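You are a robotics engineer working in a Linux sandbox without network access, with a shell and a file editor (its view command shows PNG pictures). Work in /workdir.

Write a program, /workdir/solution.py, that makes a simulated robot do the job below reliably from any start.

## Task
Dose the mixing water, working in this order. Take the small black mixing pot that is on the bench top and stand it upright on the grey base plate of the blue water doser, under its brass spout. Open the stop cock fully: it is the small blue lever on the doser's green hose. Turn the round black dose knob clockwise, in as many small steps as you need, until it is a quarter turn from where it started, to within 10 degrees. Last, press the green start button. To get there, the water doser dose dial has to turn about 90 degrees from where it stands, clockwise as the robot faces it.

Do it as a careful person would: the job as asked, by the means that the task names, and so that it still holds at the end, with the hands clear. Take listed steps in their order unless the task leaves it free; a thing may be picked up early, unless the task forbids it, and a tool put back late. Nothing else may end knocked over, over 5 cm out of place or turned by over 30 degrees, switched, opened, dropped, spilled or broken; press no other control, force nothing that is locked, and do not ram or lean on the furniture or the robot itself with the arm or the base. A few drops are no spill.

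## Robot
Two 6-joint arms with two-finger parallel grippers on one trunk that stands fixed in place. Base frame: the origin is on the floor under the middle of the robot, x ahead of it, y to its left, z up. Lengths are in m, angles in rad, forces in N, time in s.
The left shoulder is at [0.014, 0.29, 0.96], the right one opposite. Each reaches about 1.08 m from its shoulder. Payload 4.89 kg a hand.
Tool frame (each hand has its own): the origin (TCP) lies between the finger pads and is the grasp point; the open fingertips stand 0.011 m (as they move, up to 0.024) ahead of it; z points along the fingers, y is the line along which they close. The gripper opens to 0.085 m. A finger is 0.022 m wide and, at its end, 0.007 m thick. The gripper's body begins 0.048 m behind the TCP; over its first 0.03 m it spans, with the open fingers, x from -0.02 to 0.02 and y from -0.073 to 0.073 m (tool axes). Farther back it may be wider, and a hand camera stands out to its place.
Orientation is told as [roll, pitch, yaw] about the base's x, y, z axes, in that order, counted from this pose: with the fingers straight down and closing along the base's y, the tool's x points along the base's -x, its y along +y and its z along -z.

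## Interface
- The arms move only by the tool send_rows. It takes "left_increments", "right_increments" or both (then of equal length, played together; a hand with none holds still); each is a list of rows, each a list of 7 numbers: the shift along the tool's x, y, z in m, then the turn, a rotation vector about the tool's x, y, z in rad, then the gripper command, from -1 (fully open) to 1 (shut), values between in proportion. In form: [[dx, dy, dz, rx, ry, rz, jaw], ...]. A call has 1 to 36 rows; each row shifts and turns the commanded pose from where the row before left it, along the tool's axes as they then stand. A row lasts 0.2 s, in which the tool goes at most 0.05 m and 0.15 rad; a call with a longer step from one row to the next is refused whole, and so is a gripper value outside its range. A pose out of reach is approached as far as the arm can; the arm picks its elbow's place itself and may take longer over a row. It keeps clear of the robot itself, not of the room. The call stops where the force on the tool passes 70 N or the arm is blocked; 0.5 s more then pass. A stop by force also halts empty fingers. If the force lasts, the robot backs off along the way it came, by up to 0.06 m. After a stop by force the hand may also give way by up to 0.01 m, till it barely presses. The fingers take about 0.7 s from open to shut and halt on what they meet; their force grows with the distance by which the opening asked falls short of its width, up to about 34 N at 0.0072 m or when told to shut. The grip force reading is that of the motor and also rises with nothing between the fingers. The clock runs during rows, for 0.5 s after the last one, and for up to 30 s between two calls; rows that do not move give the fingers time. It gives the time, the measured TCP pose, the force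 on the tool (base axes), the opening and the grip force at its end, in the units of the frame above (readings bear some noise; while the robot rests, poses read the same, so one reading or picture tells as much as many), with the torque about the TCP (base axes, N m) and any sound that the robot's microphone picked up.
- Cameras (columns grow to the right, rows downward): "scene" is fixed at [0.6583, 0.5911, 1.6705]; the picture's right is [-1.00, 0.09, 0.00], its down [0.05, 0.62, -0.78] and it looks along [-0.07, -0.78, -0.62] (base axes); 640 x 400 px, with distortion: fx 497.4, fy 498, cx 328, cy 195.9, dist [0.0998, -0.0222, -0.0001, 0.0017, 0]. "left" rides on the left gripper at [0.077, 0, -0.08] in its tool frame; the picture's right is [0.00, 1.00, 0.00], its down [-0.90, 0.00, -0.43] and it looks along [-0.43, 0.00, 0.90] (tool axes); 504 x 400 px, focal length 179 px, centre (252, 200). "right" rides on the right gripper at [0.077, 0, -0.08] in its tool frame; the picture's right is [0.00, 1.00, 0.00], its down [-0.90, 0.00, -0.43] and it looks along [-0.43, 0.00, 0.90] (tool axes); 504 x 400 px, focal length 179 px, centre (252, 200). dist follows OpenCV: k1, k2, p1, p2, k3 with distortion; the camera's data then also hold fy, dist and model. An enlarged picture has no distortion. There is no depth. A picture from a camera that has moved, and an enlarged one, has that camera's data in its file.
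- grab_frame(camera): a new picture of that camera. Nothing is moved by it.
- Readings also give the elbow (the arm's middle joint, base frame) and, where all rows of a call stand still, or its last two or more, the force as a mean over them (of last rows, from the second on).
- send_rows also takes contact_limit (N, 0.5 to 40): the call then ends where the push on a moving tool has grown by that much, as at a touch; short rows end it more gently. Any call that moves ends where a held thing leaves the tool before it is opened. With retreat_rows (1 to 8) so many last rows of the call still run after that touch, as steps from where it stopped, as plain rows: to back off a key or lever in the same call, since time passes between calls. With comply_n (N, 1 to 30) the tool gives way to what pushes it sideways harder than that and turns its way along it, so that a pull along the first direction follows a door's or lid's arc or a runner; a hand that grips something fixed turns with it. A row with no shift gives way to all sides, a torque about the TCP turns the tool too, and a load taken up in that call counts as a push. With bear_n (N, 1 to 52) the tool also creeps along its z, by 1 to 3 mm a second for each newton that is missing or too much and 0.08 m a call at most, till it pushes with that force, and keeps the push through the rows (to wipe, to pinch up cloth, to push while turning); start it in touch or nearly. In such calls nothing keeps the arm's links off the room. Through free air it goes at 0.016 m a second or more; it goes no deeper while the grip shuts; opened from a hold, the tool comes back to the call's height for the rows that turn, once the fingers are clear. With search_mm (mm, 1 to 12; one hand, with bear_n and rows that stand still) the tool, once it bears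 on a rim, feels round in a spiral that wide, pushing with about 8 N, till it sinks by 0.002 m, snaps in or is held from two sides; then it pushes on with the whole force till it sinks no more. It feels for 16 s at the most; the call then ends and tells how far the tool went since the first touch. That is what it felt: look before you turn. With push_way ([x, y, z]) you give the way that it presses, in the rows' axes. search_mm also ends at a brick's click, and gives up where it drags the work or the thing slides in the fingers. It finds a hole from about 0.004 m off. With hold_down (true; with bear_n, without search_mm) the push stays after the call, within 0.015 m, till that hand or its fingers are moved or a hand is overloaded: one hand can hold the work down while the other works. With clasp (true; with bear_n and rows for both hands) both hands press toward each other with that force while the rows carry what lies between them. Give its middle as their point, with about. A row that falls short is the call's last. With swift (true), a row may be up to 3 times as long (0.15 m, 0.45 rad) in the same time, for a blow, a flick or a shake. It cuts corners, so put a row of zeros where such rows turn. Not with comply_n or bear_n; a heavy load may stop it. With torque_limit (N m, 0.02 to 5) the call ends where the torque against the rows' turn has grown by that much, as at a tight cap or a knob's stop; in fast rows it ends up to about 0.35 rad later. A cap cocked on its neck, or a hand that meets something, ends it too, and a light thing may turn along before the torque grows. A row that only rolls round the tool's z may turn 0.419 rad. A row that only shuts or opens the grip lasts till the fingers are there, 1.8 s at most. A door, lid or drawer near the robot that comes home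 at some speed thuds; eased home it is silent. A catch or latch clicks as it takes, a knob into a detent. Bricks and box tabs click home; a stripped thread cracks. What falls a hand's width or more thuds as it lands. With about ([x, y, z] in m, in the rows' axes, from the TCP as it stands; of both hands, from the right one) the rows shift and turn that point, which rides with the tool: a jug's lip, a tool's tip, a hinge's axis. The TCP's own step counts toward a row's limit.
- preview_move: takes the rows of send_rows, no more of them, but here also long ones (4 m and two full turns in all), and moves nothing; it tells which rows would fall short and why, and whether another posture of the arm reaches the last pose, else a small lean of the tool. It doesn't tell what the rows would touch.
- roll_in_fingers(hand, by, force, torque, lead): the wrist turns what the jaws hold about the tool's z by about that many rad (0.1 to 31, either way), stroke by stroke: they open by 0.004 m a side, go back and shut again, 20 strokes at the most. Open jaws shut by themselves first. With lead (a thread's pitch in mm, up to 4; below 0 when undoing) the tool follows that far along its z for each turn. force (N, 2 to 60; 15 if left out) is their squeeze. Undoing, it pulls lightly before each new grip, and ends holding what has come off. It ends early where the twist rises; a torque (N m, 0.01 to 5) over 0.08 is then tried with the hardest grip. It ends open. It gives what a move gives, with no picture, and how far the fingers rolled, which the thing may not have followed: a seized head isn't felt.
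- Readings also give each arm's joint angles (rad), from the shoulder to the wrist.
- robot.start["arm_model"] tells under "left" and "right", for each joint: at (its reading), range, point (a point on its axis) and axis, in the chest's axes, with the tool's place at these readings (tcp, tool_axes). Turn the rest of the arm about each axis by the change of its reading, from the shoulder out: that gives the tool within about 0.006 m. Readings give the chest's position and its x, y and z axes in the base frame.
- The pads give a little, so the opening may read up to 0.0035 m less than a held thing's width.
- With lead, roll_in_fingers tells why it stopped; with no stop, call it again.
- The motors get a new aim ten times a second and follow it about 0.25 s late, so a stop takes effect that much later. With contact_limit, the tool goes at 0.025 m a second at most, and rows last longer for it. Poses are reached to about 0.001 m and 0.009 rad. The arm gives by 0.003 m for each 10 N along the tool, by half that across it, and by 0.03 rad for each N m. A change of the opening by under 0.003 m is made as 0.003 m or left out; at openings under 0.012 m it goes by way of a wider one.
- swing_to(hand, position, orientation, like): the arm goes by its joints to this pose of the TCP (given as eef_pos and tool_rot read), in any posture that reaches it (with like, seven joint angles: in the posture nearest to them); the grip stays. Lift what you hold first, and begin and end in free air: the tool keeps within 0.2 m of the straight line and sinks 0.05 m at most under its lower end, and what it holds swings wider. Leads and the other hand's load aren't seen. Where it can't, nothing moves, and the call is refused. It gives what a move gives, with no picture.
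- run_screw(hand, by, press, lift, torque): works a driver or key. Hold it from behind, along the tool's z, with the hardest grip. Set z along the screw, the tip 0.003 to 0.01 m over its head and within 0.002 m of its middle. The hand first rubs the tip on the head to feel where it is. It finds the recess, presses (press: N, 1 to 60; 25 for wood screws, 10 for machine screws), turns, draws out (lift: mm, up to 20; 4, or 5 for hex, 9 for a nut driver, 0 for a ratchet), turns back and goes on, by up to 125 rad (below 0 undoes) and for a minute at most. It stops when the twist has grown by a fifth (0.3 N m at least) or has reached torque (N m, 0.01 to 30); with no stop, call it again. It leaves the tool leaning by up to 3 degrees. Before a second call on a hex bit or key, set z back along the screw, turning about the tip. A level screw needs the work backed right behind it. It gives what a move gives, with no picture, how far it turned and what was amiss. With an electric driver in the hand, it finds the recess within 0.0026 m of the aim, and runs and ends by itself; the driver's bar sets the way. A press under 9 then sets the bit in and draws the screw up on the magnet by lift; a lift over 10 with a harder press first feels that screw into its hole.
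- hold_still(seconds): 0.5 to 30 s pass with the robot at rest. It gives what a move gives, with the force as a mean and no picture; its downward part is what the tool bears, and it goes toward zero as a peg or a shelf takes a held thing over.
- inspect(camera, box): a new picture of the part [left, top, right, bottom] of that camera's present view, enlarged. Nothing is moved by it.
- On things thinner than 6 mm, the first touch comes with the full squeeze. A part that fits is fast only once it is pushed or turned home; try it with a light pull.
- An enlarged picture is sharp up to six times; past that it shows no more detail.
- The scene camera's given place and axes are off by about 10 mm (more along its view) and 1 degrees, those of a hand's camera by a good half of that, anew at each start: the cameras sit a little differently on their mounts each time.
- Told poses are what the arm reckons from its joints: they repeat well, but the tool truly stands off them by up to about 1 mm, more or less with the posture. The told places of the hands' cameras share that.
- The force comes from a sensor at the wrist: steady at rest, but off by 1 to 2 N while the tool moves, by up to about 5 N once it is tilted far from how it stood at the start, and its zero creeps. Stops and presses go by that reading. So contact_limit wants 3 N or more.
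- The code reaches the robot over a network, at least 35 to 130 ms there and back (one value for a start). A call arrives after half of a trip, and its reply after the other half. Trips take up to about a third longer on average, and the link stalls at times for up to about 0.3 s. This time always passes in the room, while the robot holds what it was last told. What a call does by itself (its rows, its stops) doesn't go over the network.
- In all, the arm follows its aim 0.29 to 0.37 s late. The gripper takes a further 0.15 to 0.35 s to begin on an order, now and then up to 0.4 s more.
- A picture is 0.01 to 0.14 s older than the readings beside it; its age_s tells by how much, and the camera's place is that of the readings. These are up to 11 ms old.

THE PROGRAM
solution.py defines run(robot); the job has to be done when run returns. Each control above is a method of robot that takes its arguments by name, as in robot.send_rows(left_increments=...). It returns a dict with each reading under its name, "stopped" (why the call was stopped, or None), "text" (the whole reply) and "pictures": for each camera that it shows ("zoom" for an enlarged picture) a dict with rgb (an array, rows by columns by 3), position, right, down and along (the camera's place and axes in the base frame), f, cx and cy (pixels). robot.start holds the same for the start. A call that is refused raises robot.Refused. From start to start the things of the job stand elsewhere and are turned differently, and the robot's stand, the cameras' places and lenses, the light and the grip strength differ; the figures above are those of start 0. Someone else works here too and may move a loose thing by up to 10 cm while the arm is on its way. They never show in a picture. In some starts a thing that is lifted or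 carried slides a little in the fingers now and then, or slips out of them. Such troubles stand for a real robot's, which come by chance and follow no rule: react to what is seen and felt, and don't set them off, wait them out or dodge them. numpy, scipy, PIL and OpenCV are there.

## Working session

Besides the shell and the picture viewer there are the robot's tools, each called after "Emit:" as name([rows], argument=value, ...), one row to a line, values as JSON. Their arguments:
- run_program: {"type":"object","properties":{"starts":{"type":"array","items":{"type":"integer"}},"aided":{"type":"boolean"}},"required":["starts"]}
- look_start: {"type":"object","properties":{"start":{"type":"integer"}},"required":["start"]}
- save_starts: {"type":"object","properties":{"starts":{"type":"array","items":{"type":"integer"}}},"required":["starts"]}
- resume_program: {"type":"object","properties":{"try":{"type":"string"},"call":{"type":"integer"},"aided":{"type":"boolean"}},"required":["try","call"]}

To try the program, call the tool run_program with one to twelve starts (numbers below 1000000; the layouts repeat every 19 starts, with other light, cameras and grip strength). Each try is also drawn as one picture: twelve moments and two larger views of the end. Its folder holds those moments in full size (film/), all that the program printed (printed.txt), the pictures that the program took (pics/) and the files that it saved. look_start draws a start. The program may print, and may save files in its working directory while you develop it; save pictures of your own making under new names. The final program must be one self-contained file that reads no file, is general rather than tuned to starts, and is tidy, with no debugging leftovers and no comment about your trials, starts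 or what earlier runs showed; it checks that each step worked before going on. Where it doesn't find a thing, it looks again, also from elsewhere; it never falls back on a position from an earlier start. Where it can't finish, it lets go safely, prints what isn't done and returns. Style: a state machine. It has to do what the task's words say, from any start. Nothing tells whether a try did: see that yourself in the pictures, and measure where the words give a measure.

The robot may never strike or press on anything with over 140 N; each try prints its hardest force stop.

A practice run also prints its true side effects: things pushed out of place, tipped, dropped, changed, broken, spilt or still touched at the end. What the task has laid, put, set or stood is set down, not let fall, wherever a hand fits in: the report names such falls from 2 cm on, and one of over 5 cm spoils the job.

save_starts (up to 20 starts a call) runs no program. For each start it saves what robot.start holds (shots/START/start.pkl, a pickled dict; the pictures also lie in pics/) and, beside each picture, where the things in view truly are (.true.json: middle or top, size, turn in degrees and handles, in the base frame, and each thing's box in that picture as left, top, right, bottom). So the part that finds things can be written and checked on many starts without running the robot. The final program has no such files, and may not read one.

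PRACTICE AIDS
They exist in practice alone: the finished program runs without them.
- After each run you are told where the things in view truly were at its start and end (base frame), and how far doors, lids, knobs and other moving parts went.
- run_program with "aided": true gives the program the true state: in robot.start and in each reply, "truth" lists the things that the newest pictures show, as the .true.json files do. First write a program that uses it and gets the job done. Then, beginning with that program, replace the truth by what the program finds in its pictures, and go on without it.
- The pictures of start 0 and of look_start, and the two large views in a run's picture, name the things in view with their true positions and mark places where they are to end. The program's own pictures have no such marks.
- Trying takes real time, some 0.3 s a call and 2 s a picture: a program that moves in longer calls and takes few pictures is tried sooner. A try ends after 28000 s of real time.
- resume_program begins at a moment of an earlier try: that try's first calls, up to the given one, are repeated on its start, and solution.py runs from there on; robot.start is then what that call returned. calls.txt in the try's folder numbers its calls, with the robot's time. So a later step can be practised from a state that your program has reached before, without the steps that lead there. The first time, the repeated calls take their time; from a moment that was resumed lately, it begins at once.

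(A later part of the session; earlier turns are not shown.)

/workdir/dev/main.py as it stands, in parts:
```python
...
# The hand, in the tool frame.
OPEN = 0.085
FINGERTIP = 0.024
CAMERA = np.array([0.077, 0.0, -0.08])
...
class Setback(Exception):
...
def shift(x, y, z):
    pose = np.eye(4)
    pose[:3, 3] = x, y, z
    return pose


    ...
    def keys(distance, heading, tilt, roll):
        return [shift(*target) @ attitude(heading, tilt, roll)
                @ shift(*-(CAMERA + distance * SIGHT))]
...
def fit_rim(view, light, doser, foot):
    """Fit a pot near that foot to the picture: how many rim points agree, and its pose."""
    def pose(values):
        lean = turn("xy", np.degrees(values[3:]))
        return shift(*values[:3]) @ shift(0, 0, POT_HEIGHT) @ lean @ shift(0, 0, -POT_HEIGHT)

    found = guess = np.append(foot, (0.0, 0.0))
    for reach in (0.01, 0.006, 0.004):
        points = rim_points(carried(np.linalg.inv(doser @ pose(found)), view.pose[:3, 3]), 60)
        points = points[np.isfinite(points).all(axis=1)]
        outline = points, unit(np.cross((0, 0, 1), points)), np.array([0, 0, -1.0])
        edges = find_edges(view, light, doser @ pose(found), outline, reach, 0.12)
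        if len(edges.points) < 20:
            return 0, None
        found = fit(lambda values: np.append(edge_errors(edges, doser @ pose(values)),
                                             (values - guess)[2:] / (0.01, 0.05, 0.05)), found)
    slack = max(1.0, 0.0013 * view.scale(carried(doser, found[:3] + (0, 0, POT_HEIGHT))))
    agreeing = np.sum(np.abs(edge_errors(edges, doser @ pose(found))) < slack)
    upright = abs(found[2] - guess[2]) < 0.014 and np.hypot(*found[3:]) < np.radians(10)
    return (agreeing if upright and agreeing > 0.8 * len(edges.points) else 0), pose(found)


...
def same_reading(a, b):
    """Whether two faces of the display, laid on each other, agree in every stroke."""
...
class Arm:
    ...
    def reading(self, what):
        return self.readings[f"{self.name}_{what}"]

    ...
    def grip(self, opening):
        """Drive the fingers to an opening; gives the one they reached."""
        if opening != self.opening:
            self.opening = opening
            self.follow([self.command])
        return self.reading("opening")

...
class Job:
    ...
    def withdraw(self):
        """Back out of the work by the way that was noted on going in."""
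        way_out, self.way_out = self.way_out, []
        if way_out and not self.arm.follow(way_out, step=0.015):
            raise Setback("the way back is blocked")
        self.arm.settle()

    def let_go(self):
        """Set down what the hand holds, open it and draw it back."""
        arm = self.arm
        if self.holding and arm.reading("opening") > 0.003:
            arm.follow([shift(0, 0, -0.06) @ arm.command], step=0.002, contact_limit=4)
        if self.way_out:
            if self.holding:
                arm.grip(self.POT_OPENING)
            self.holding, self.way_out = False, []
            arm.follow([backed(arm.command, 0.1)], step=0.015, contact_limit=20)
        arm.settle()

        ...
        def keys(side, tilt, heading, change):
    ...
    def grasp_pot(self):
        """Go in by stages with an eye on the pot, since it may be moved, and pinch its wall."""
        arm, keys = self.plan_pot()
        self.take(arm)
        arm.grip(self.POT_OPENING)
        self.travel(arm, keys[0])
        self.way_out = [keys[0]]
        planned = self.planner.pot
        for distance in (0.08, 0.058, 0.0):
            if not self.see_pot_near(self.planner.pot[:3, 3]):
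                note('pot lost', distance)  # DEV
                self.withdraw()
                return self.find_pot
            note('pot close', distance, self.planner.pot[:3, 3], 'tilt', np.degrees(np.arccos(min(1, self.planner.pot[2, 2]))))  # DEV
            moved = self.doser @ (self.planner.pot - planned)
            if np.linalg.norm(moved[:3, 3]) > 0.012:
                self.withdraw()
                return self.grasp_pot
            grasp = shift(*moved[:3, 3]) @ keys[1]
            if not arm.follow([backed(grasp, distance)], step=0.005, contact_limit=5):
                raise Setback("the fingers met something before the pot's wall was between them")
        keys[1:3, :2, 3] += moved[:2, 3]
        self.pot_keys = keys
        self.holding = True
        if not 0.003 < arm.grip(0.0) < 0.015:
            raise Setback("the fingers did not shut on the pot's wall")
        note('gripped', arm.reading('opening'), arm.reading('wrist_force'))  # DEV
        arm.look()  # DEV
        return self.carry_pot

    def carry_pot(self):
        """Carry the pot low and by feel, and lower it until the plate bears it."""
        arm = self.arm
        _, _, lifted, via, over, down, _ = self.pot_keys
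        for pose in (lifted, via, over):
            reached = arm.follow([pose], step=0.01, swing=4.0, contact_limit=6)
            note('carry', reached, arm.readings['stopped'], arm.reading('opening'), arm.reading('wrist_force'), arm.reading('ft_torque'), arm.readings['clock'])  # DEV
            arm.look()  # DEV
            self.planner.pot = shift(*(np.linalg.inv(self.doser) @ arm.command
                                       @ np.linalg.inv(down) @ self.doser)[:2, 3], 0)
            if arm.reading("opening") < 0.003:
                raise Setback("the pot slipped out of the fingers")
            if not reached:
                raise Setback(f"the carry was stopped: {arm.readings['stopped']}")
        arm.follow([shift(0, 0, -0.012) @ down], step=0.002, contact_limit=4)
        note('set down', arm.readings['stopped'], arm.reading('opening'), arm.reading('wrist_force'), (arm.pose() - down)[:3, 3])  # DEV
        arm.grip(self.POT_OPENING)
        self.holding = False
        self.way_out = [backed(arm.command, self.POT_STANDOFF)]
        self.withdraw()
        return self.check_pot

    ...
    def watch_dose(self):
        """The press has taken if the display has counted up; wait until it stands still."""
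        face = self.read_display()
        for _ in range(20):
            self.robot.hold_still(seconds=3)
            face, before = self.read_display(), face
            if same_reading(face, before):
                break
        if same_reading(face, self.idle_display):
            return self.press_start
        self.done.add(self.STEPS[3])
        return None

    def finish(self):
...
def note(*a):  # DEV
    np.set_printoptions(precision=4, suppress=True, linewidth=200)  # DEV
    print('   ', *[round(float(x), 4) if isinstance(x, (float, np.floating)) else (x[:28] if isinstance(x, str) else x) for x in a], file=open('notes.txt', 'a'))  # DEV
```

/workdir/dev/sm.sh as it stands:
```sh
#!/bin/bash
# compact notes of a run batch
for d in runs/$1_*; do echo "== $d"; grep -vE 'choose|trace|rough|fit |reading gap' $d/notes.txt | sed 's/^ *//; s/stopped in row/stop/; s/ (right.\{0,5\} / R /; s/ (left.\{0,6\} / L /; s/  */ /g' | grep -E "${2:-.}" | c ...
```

Emit:
run_program(starts=[2,3,7,13,9,10,14,16,17,18])

```text
start 2: the program ran to its end; ended at 198 s after 114 calls; force stops 0; side effects: none; picture: runs/010_start2/film.png
truly, at the start (base frame, m): mixing pot middle [0.774, -0.259, 0.915], turned -35.0 degrees; doser stand top [0.78, 0.05, 0.872], turned -180.0 degrees; water doser stop cock middle [0.828, 0.249, 1.09], turned to 0.0 degrees (shut 0.0, open 90.0); water doser dose dial middle [0.737, 0.118, 1.2], turned to 0.0 degrees (shut 0.0, open 120.0); water doser start button middle [0.74, 0.025, 1.17], slid to -0.0 (shut 0.0, open 0.005); water doser stop button middle [0.74, -0.03, 1.17], slid to -0.0 (shut 0.0, open 0.005)
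truly, at the end (base frame, m): mixing pot middle [0.781, 0.05, 0.927], turned 15.0 degrees; water doser stop cock middle [0.828, 0.22, 1.061], turned to 90.0 degrees (shut 0.0, open 90.0); water doser dose dial middle [0.737, 0.118, 1.2], turned to 90.4 degrees (shut 0.0, open 120.0); water doser start button middle [0.74, 0.025, 1.17], slid to -0.0 (shut 0.0, open 0.005)
truly, parts that move: water doser stop cock turns from 0 (shut) to 90 (open) degrees: 0 at the start, 0 to 90 on the way, 90 at the end; water doser dose dial turns from 0 (shut) to 120 (open) degrees: 0 at the start, 0 to 90.4 on the way, 90.4 at the end; water doser start button slides from 0 (shut) to 5 (open) mm: -0 at the start, -0 to 4.5 on the way, -0 at the end; water doser stop button slides from 0 (shut) to 5 (open) mm: -0 at the start, -0 to -0 on the way, -0 at the end; water doser motor valve turns from 0 (shut) to 90 (open) degrees: 0 at the start, 0 to 89.5 on the way, -0 at the end; plaster mixer paddle turns from 0 (shut) to 360 (open) degrees: 0 at the start, 0 to 0 on the way, 0 at the end; plaster mixer head slides from 0 (shut) to 155 (open) mm: 0 at the start, 0 to 0 on the way, 0 at the end; plaster mixer speed dial turns from 0 (shut) to 90 (open) degrees: 0 at the start, 0 to 0 on the way, 0 at the end
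The water is dosed.

start 3: the program ran to its end; ended at 206 s after 124 calls; force stops 0; side effects: none; picture: runs/010_start3/film.png
truly, at the start (base frame, m): mixing pot middle [0.623, -0.168, 0.915], turned 126.0 degrees; doser stand top [0.78, 0.05, 0.872], turned 180.0 degrees; water doser stop cock middle [0.828, 0.248, 1.09], turned to 0.0 degrees (shut 0.0, open 90.0); water doser dose dial middle [0.737, 0.118, 1.2], turned to 0.0 degrees (shut 0.0, open 120.0); water doser start button middle [0.74, 0.025, 1.17], slid to -0.0 (shut 0.0, open 0.005); water doser stop button middle [0.74, -0.03, 1.17], slid to -0.0 (shut 0.0, open 0.005)
truly, at the end (base frame, m): mixing pot middle [0.781, 0.051, 0.927], turned 149.0 degrees; water doser stop cock middle [0.828, 0.22, 1.061], turned to 90.0 degrees (shut 0.0, open 90.0); water doser dose dial middle [0.737, 0.118, 1.2], turned to 90.6 degrees (shut 0.0, open 120.0); water doser start button middle [0.74, 0.025, 1.17], slid to -0.0 (shut 0.0, open 0.005)
truly, parts that move: water doser stop cock turns from 0 (shut) to 90 (open) degrees: 0 at the start, 0 to 90 on the way, 90 at the end; water doser dose dial turns from 0 (shut) to 120 (open) degrees: 0 at the start, 0 to 90.6 on the way, 90.6 at the end; water doser start button slides from 0 (shut) to 5 (open) mm: -0 at the start, -0 to 4.5 on the way, -0 at the end; water doser stop button slides from 0 (shut) to 5 (open) mm: -0 at the start, -0 to -0 on the way, -0 at the end; water doser motor valve turns from 0 (shut) to 90 (open) degrees: 0 at the start, 0 to 89.5 on the way, -0 at the end; plaster mixer paddle turns from 0 (shut) to 360 (open) degrees: 0 at the start, 0 to 0 on the way, 0 at the end; plaster mixer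 head slides from 0 (shut) to 155 (open) mm: 0 at the start, 0 to 0 on the way, 0 at the end; plaster mixer speed dial turns from 0 (shut) to 90 (open) degrees: 0 at the start, 0 to 0 on the way, 0 at the end
The water is dosed.

start 7: the program ran to its end; ended at 208 s after 120 calls; force stops 0; side effects: none; picture: runs/010_start7/film.png
truly, at the start (base frame, m): mixing pot middle [0.764, -0.225, 0.915], turned -129.0 degrees; doser stand top [0.78, 0.0, 0.872], turned 180.0 degrees; water doser stop cock middle [0.828, 0.198, 1.09], turned to 0.0 degrees (shut 0.0, open 90.0); water doser dose dial middle [0.737, 0.068, 1.2], turned to 0.0 degrees (shut 0.0, open 120.0); water doser start button middle [0.74, -0.025, 1.17], slid to -0.0 (shut 0.0, open 0.005); water doser stop button middle [0.74, -0.08, 1.17], slid to -0.0 (shut 0.0, open 0.005)
truly, at the end (base frame, m): mixing pot middle [0.781, 0.0, 0.927], turned -104.0 degrees; doser stand top [0.78, 0.0, 0.872], turned 180.0 degrees; water doser stop cock middle [0.828, 0.17, 1.061], turned to 90.0 degrees (shut 0.0, open 90.0); water doser dose dial middle [0.737, 0.068, 1.2], turned to 89.9 degrees (shut 0.0, open 120.0); water doser start button middle [0.74, -0.025, 1.17], slid to -0.0 (shut 0.0, open 0.005)
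truly, parts that move: water doser stop cock turns from 0 (shut) to 90 (open) degrees: 0 at the start, 0 to 90 on the way, 90 at the end; water doser dose dial turns from 0 (shut) to 120 (open) degrees: 0 at the start, 0 to 89.9 on the way, 89.9 at the end; water doser start button slides from 0 (shut) to 5 (open) mm: -0 at the start, -0 to 4.5 on the way, -0 at the end; water doser stop button slides from 0 (shut) to 5 (open) mm: -0 at the start, -0 to -0 on the way, -0 at the end; water doser motor valve turns from 0 (shut) to 90 (open) degrees: 0 at the start, 0 to 89.5 on the way, -0 at the end; plaster mixer paddle turns from 0 (shut) to 360 (open) degrees: 0 at the start, 0 to 0 on the way, 0 at the end; plaster mixer head slides from 0 (shut) to 155 (open) mm: 0 at the start, 0 to 0 on the way, 0 at the end; plaster mixer speed dial turns from 0 (shut) to 90 (open) degrees: 0 at the start, 0 to 0 on the way, 0 at the end
The water is dosed.

start 13: the program ran to its end; ended at 194 s after 109 calls; force stops 0; side effects: none; picture: runs/010_start13/film.png
truly, at the start (base frame, m): mixing pot middle [0.382, -0.569, 0.915], turned 166.0 degrees; doser stand top [0.658, -0.516, 0.872], turned 135.0 degrees; water doser stop cock middle [0.832, -0.409, 1.09], turned to 0.0 degrees (shut 0.0, open 90.0); water doser dose dial middle [0.675, -0.438, 1.2], turned to 0.0 degrees (shut 0.0, open 120.0); water doser start button middle [0.612, -0.506, 1.17], slid to -0.0 (shut 0.0, open 0.005); water doser stop button middle [0.573, -0.545, 1.17], slid to -0.0 (shut 0.0, open 0.005); water doser motor valve middle [0.714, -0.573, 1.277], turned to 0.0 degrees (shut 0.0, open 90.0)
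truly, at the end (base frame, m): mixing pot middle [0.659, -0.517, 0.927], turned -169.0 degrees; water doser stop cock middle [0.812, -0.43, 1.061], turned to 90.0 degrees (shut 0.0, open 90.0); water doser dose dial middle [0.675, -0.438, 1.2], turned to 87.8 degrees (shut 0.0, open 120.0); water doser start button middle [0.612, -0.506, 1.17], slid to -0.0 (shut 0.0, open 0.005); water doser stop button middle [0.573, -0.545, 1.17], slid to -0.0 (shut 0.0, open 0.005); water doser motor valve middle [0.714, -0.573, 1.277], turned to -0.0 degrees (shut 0.0, open 90.0)
truly, parts that move: water doser stop cock turns from 0 (shut) to 90 (open) degrees: 0 at the start, 0 to 90 on the way, 90 at the end; water doser dose dial turns from 0 (shut) to 120 (open) degrees: 0 at the start, 0 to 87.8 on the way, 87.8 at the end; water doser start button slides from 0 (shut) to 5 (open) mm: -0 at the start, -0 to 4.5 on the way, -0 at the end; water doser stop button slides from 0 (shut) to 5 (open) mm: -0 at the start, -0 to -0 on the way, -0 at the end; water doser motor valve turns from 0 (shut) to 90 (open) degrees: 0 at the start, 0 to 89.5 on the way, -0 at the end; plaster mixer speed dial turns from 0 (shut) to 90 (open) degrees: 0 at the start, 0 to 0 on the way, 0 at the end; plaster mixer paddle turns from 0 (shut) to 360 (open) degrees: 0 at the start, 0 to 0 on the way, 0 at the end
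The water is dosed.

start 9: the program ran to its end; ended at 194 s after 120 calls; force stops 0; side effects: none; picture: runs/010_start9/film.png
truly, at the start (base frame, m): mixing pot middle [0.814, -0.164, 0.915], turned -153.0 degrees; doser stand top [0.78, 0.1, 0.872], turned 180.0 degrees; water doser stop cock middle [0.828, 0.298, 1.09], turned to 0.0 degrees (shut 0.0, open 90.0); water doser dose dial middle [0.737, 0.168, 1.2], turned to 0.0 degrees (shut 0.0, open 120.0); water doser start button middle [0.74, 0.075, 1.17], slid to -0.0 (shut 0.0, open 0.005); water doser stop button middle [0.74, 0.02, 1.17], slid to -0.0 (shut 0.0, open 0.005)
truly, at the end (base frame, m): mixing pot middle [0.781, 0.099, 0.927], turned 157.0 degrees; doser stand top [0.78, 0.1, 0.872], turned 180.0 degrees; water doser stop cock middle [0.828, 0.27, 1.061], turned to 90.0 degrees (shut 0.0, open 90.0); water doser dose dial middle [0.737, 0.168, 1.2], turned to 89.8 degrees (shut 0.0, open 120.0); water doser start button middle [0.74, 0.075, 1.17], slid to -0.0 (shut 0.0, open 0.005)
truly, parts that move: water doser stop cock turns from 0 (shut) to 90 (open) degrees: 0 at the start, 0 to 90 on the way, 90 at the end; water doser dose dial turns from 0 (shut) to 120 (open) degrees: 0 at the start, 0 to 89.8 on the way, 89.8 at the end; water doser start button slides from 0 (shut) to 5 (open) mm: -0 at the start, -0 to 4.5 on the way, -0 at the end; water doser stop button slides from 0 (shut) to 5 (open) mm: -0 at the start, -0 to -0 on the way, -0 at the end; water doser motor valve turns from 0 (shut) to 90 (open) degrees: 0 at the start, 0 to 89.5 on the way, -0 at the end; plaster mixer paddle turns from 0 (shut) to 360 (open) degrees: 0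 at the start, 0 to 0 on the way, 0 at the end; plaster mixer head slides from 0 (shut) to 155 (open) mm: 0 at the start, 0 to 0 on the way, 0 at the end; plaster mixer speed dial turns from 0 (shut) to 90 (open) degrees: 0 at the start, 0 to 0 on the way, 0 at the end
The water is dosed.

start 10: the program ran to its end; ended at 190 s after 112 calls; force stops 0; side effects: none; picture: runs/010_start10/film.png
truly, at the start (base frame, m): mixing pot middle [0.682, -0.189, 0.915], turned -157.0 degrees; doser stand top [0.83, 0.05, 0.872], turned -180.0 degrees; water doser stop cock middle [0.878, 0.249, 1.09], turned to 0.0 degrees (shut 0.0, open 90.0); water doser dose dial middle [0.787, 0.118, 1.2], turned to 0.0 degrees (shut 0.0, open 120.0); water doser start button middle [0.79, 0.025, 1.17], slid to -0.0 (shut 0.0, open 0.005); water doser stop button middle [0.79, -0.03, 1.17], slid to -0.0 (shut 0.0, open 0.005)
truly, at the end (base frame, m): mixing pot middle [0.831, 0.052, 0.927], turned -132.0 degrees; water doser stop cock middle [0.878, 0.22, 1.061], turned to 90.0 degrees (shut 0.0, open 90.0); water doser dose dial middle [0.787, 0.118, 1.2], turned to 90.0 degrees (shut 0.0, open 120.0); water doser start button middle [0.79, 0.025, 1.17], slid to -0.0 (shut 0.0, open 0.005)
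truly, parts that move: water doser stop cock turns from 0 (shut) to 90 (open) degrees: 0 at the start, 0 to 90 on the way, 90 at the end; water doser dose dial turns from 0 (shut) to 120 (open) degrees: 0 at the start, 0 to 90 on the way, 90 at the end; water doser start button slides from 0 (shut) to 5 (open) mm: -0 at the start, -0 to 4.5 on the way, -0 at the end; water doser stop button slides from 0 (shut) to 5 (open) mm: -0 at the start, -0 to -0 on the way, -0 at the end; water doser motor valve turns from 0 (shut) to 90 (open) degrees: 0 at the start, 0 to 89.5 on the way, -0 at the end; plaster mixer paddle turns from 0 (shut) to 360 (open) degrees: 0 at the start, 0 to 0 on the way, 0 at the end; plaster mixer head slides from 0 (shut) to 155 (open) mm: 0 at the start, 0 to 0 on the way, 0 at the end; plaster mixer speed dial turns from 0 (shut) to 90 (open) degrees: 0 at the start, 0 to 0 on the way, 0 at the end
The water is dosed.

start 14: the program ran to its end; ended at 203 s after 120 calls; force stops 0; side effects: none; picture: runs/010_start14/film.png
truly, at the start (base frame, m): mixing pot middle [0.778, -0.279, 0.915], turned -128.0 degrees; doser stand top [0.78, 0.05, 0.872], turned 180.0 degrees; water doser stop cock middle [0.828, 0.248, 1.09], turned to 0.0 degrees (shut 0.0, open 90.0); water doser dose dial middle [0.737, 0.118, 1.2], turned to 0.0 degrees (shut 0.0, open 120.0); water doser start button middle [0.74, 0.025, 1.17], slid to -0.0 (shut 0.0, open 0.005); water doser stop button middle [0.74, -0.03, 1.17], slid to -0.0 (shut 0.0, open 0.005)
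truly, at the end (base frame, m): mixing pot middle [0.78, 0.049, 0.927], turned -106.0 degrees; doser stand top [0.78, 0.05, 0.872], turned 180.0 degrees; water doser stop cock middle [0.828, 0.22, 1.061], turned to 90.0 degrees (shut 0.0, open 90.0); water doser dose dial middle [0.737, 0.118, 1.2], turned to 89.6 degrees (shut 0.0, open 120.0); water doser start button middle [0.74, 0.025, 1.17], slid to -0.0 (shut 0.0, open 0.005)
truly, parts that move: water doser stop cock turns from 0 (shut) to 90 (open) degrees: 0 at the start, 0 to 90 on the way, 90 at the end; water doser dose dial turns from 0 (shut) to 120 (open) degrees: 0 at the start, 0 to 89.6 on the way, 89.6 at the end; water doser start button slides from 0 (shut) to 5 (open) mm: -0 at the start, -0 to 4.5 on the way, -0 at the end; water doser stop button slides from 0 (shut) to 5 (open) mm: -0 at the start, -0 to -0 on the way, -0 at the end; water doser motor valve turns from 0 (shut) to 90 (open) degrees: 0 at the start, 0 to 89.5 on the way, -0 at the end; plaster mixer paddle turns from 0 (shut) to 360 (open) degrees: 0 at the start, 0 to 0 on the way, 0 at the end; plaster mixer head slides from 0 (shut) to 155 (open) mm: 0 at the start, 0 to 0 on the way, 0 at the end; plaster mixer speed dial turns from 0 (shut) to 90 (open) degrees: 0 at the start, 0 to 0 on the way, 0 at the end
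The water is dosed.

start 16: the program ran to its end; ended at 190 s after 113 calls; force stops 0; side effects: none; picture: runs/010_start16/film.png
truly, at the start (base frame, m): mixing pot middle [0.726, -0.237, 0.915], turned 17.0 degrees; doser stand top [0.78, 0.1, 0.872], turned 180.0 degrees; water doser stop cock middle [0.828, 0.298, 1.09], turned to 0.0 degrees (shut 0.0, open 90.0); water doser dose dial middle [0.737, 0.168, 1.2], turned to 0.0 degrees (shut 0.0, open 120.0); water doser start button middle [0.74, 0.075, 1.17], slid to -0.0 (shut 0.0, open 0.005); water doser stop button middle [0.74, 0.02, 1.17], slid to -0.0 (shut 0.0, open 0.005)
truly, at the end (base frame, m): mixing pot middle [0.781, 0.099, 0.927], turned 40.0 degrees; water doser stop cock middle [0.828, 0.27, 1.061], turned to 90.0 degrees (shut 0.0, open 90.0); water doser dose dial middle [0.737, 0.168, 1.2], turned to 90.7 degrees (shut 0.0, open 120.0); water doser start button middle [0.74, 0.075, 1.17], slid to -0.0 (shut 0.0, open 0.005)
truly, parts that move: water doser stop cock turns from 0 (shut) to 90 (open) degrees: 0 at the start, 0 to 90 on the way, 90 at the end; water doser dose dial turns from 0 (shut) to 120 (open) degrees: 0 at the start, 0 to 90.7 on the way, 90.7 at the end; water doser start button slides from 0 (shut) to 5 (open) mm: -0 at the start, -0 to 4.4 on the way, -0 at the end; water doser stop button slides from 0 (shut) to 5 (open) mm: -0 at the start, -0 to -0 on the way, -0 at the end; water doser motor valve turns from 0 (shut) to 90 (open) degrees: 0 at the start, 0 to 89.5 on the way, -0 at the end; plaster mixer paddle turns from 0 (shut) to 360 (open) degrees: 0 at the start, 0 to 0 on the way, 0 at the end; plaster mixer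 head slides from 0 (shut) to 155 (open) mm: 0 at the start, 0 to 0 on the way, 0 at the end; plaster mixer speed dial turns from 0 (shut) to 90 (open) degrees: 0 at the start, 0 to 0 on the way, 0 at the end
The water is dosed.

start 17: the program ran to its end; ended at 201 s after 119 calls; force stops 0; side effects: none; picture: runs/010_start17/film.png
truly, at the start (base frame, m): mixing pot middle [0.654, -0.218, 0.915], turned 170.0 degrees; doser stand top [0.78, 0.1, 0.872], turned 180.0 degrees; water doser stop cock middle [0.828, 0.298, 1.09], turned to 0.0 degrees (shut 0.0, open 90.0); water doser dose dial middle [0.737, 0.168, 1.2], turned to 0.0 degrees (shut 0.0, open 120.0); water doser start button middle [0.74, 0.075, 1.17], slid to -0.0 (shut 0.0, open 0.005); water doser stop button middle [0.74, 0.02, 1.17], slid to -0.0 (shut 0.0, open 0.005)
truly, at the end (base frame, m): mixing pot middle [0.779, 0.099, 0.927], turned -168.0 degrees; doser stand top [0.78, 0.1, 0.872], turned 180.0 degrees; water doser stop cock middle [0.828, 0.27, 1.061], turned to 90.0 degrees (shut 0.0, open 90.0); water doser dose dial middle [0.737, 0.168, 1.2], turned to 90.0 degrees (shut 0.0, open 120.0); water doser start button middle [0.74, 0.075, 1.17], slid to -0.0 (shut 0.0, open 0.005)
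truly, parts that move: water doser stop cock turns from 0 (shut) to 90 (open) degrees: 0 at the start, 0 to 90 on the way, 90 at the end; water doser dose dial turns from 0 (shut) to 120 (open) degrees: 0 at the start, 0 to 90 on the way, 90 at the end; water doser start button slides from 0 (shut) to 5 (open) mm: -0 at the start, -0 to 4.6 on the way, -0 at the end; water doser stop button slides from 0 (shut) to 5 (open) mm: -0 at the start, -0 to -0 on the way, -0 at the end; water doser motor valve turns from 0 (shut) to 90 (open) degrees: 0 at the start, 0 to 89.5 on the way, -0 at the end; plaster mixer paddle turns from 0 (shut) to 360 (open) degrees: 0 at the start, 0 to 0 on the way, 0 at the end; plaster mixer head slides from 0 (shut) to 155 (open) mm: 0 at the start, 0 to 0 on the way, 0 at the end; plaster mixer speed dial turns from 0 (shut) to 90 (open) degrees: 0 at the start, 0 to 0 on the way, 0 at the end
The water is dosed.

start 18: the program ran to its end; ended at 193 s after 113 calls; force stops 0; side effects: none; picture: runs/010_start18/film.png
truly, at the start (base frame, m): mixing pot middle [0.696, -0.233, 0.915], turned -144.0 degrees; doser stand top [0.78, 0.1, 0.872], turned 180.0 degrees; water doser stop cock middle [0.828, 0.298, 1.09], turned to 0.0 degrees (shut 0.0, open 90.0); water doser dose dial middle [0.737, 0.168, 1.2], turned to 0.0 degrees (shut 0.0, open 120.0); water doser start button middle [0.74, 0.075, 1.17], slid to -0.0 (shut 0.0, open 0.005); water doser stop button middle [0.74, 0.02, 1.17], slid to -0.0 (shut 0.0, open 0.005)
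truly, at the end (base frame, m): mixing pot middle [0.78, 0.1, 0.927], turned -122.0 degrees; water doser stop cock middle [0.828, 0.27, 1.061], turned to 90.0 degrees (shut 0.0, open 90.0); water doser dose dial middle [0.737, 0.168, 1.2], turned to 90.6 degrees (shut 0.0, open 120.0); water doser start button middle [0.74, 0.075, 1.17], slid to -0.0 (shut 0.0, open 0.005)
truly, parts that move: water doser stop cock turns from 0 (shut) to 90 (open) degrees: 0 at the start, 0 to 90 on the way, 90 at the end; water doser dose dial turns from 0 (shut) to 120 (open) degrees: 0 at the start, 0 to 90.6 on the way, 90.6 at the end; water doser start button slides from 0 (shut) to 5 (open) mm: -0 at the start, -0 to 4.5 on the way, -0 at the end; water doser stop button slides from 0 (shut) to 5 (open) mm: -0 at the start, -0 to -0 on the way, -0 at the end; water doser motor valve turns from 0 (shut) to 90 (open) degrees: 0 at the start, 0 to 89.5 on the way, -0 at the end; plaster mixer paddle turns from 0 (shut) to 360 (open) degrees: 0 at the start, 0 to 0 on the way, 0 at the end; plaster mixer head slides from 0 (shut) to 155 (open) mm: 0 at the start, 0 to 0 on the way, 0 at the end; plaster mixer speed dial turns from 0 (shut) to 90 (open) degrees: 0 at the start, 0 to 0 on the way, 0 at the end
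The water is dosed.
```

```bash
cd /workdir; dev/sm.sh 010 'lost|gripped 0.00|set down|knob turned|detour|False' | cut -c1-90; for d in runs/010_*; do grep carry $d/notes.txt | awk '{printf "%s ", $4}'; done; grep -h choose runs/010_*/notes.txt | awk '{print $4}' | sort -n | head -20 | tr '\n' ' '
```

```text
== runs/010_start10
gripped 0.0067 [0.4, 1.1, 2.3]
set down stop 11 R 0.0067 [1.7, 1.7, 3.1] [-0.0001 0.0008 -0.0007]
detour 1 0.4009 0.03
knob turned None [0.4, -1.3, 3.7] [-0.04, 0.23, -0.36]
== runs/010_start13
gripped 0.0074 [-0.8, -0.4, -0.5]
set down stop 11 R 0.0074 [-0.9, -0.5, 0.6] [ 0.0006 0.0003 -0.0008]
detour 1 0.4449 0.0268
knob turned None [-5.3, 3.3, -0.4] [-0.02, 0.07, 0.87]
detour 1 0.8224 0.03
== runs/010_start14
detour 2 0.7847 0.03
pot lost 0.058
gripped 0.0053 [0.4, 1.8, -0.3]
set down stop 11 R 0.0053 [0.0, 1.6, 0.3] [-0.0003 0.0003 -0.0007]
detour 2 0.5158 0.03
knob turned None [3.1, -0.6, 0.5] [-0.05, -0.21, -0.13]
== runs/010_start16
detour 2 0.7808 0.0294
gripped 0.0048 [-0.2, -0.9, 0.4]
set down stop 11 R 0.0048 [0.2, -1.9, 1.8] [ 0.0005 0. -0.0006]
knob turned None [-3.9, 2.0, -3.3] [0.11, -0.54, -0.34]
== runs/010_start17
detour 2 0.7807 0.03
pot lost 0.058
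gripped 0.0055 [0.5, 0.4, -0.1]
set down stop 11 R 0.0055 [1.9, 0.6, 0.5] [-0.0003 0.0005 -0.0015]
knob turned None [0.6, -2.8, 4.9] [-0.06, 0.9, -0.06]
== runs/010_start18
detour 2 0.7882 0.03
gripped 0.0072 [0.8, -0.1, 2.1]
set down stop 10 R 0.0068 [1.4, 0.1, 2.6] [-0.0003 0.001 0.0002]
knob turned None [1.3, -0.4, -5.8] [0.01, -0.56, -0.01]
== runs/010_start2
detour 2 0.7861 0.03
gripped 0.0072 [1.0, 1.0, 0.1]
set down stop 11 R 0.0072 [0.1, 0.9, 0.1] [-0.0007 -0.0008 -0.0008]
detour 2 0.5159 0.03
knob turned None [0.0, -0.1, 0.3] [0.02, 0.1, -0.11]
== runs/010_start3
detour 2 0.7806 0.03
pot lost 0.058
gripped 0.0063 [0.2, -1.3, 0.5]
set down stop 10 R 0.0063 [-1.2, -0.3, -0.1] [-0.0006 0.0004 0.0004]
detour 2 0.5157 0.03
knob turned None [-4.3, 1.3, 0.1] [-0.11, 0.2, 0.45]
== runs/010_start7
pot lost 0.058
gripped 0.0073 [-1.3, -0.2, 2.0]
set down stop 11 R 0.0073 [-1.1, 0.4, 1.9] [-0.0006 0. -0.0007]
detour 2 0.6187 0.03
detour 2 0.5583 0.03
knob turned None [2.8, -3.3, 3.0] [0.0, 0.41, 0.57]
== runs/010_start9
pot lost 0.0
gripped 0.0061 [-0.2, -1.1, -2.4]
set down stop 11 R 0.0061 [-1.8, -0.5, -1.2] [-0.0004 -0.0012 0.0001]
knob turned None [-1.0, -5.4, 0.8] [0.04, -0.84, 0.51]
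0.0067 0.0067 0.0067 0.0074 0.0074 0.0074 0.0053 0.0053 0.0053 0.0048 0.0048 0.0048 0.0055 0.0055 0.0055 0.0072 0.0068 0.0068 0.0072 0.0072 0.0072 0.0063 0.0063 0.0063 0.0073 0.0073 0.0073 0.0061 0.0061 0.0061 0.007 0.0111 0.0111 0.0111 0.0136 0.0136 0.0136 0.0136 0.0136 0.0136 0.0136 0.0136 0.0136 0.0136 0.0136 0.0136 0.0136 0.0136 0.0136 0.0162 
```

```bash
cd /workdir; python3 - <<'E'
s=open('dev/main.py').read()
def rep(a,b,n=1):
    global s
    assert s.count(a)==n,(a,s.count(a))
    s=s.replace(a,b)
rep("np.hypot(*found[3:]) < np.radians(10)","np.hypot(*found[3:]) < np.radians(15)")
rep('''        planned = self.planner.pot
''','''        planned = self.doser @ self.planner.pot
''')
rep('''            moved = self.doser @ (self.planner.pot - planned)
            if np.linalg.norm(moved[:3, 3]) > 0.012:
                self.withdraw()
                return self.grasp_pot
            grasp = shift(*moved[:3, 3]) @ keys[1]
''','''            grasp = self.doser @ self.planner.pot @ np.linalg.inv(planned) @ keys[1]
            if np.linalg.norm((grasp - keys[1])[:3, 3]) > 0.012:
                self.withdraw()
                return self.grasp_pot
''')
rep("keys[1:3, :2, 3] += moved[:2, 3]","keys[2, :2, 3] += (grasp - keys[1])[:2, 3]")
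rep('''        if not 0.003 < arm.grip(0.0) < 0.015:
''','''        if not EMPTY < arm.grip(0.0) < 0.015:
            note('missed', arm.reading('opening'))  # DEV
''')
rep('arm.reading("opening") > 0.003','arm.reading("opening") > EMPTY')
rep('arm.reading("opening") < 0.003','arm.reading("opening") < EMPTY')
rep("OPEN = 0.085\n","OPEN, EMPTY = 0.085, 0.002\n")
rep('''        if same_reading(face, self.idle_display):
            return self.press_start
        self.done.add(self.STEPS[3])
        return None
''','''        if same_reading(face, self.idle_display):
            return self.press_start if self.visits[self.watch_dose] < 3 else None
        self.done.add(self.STEPS[3])
        return None
''')
open('dev/main.py','w').write(s)
E
cp dev/main.py solution.py
```

```text
(no output)
```

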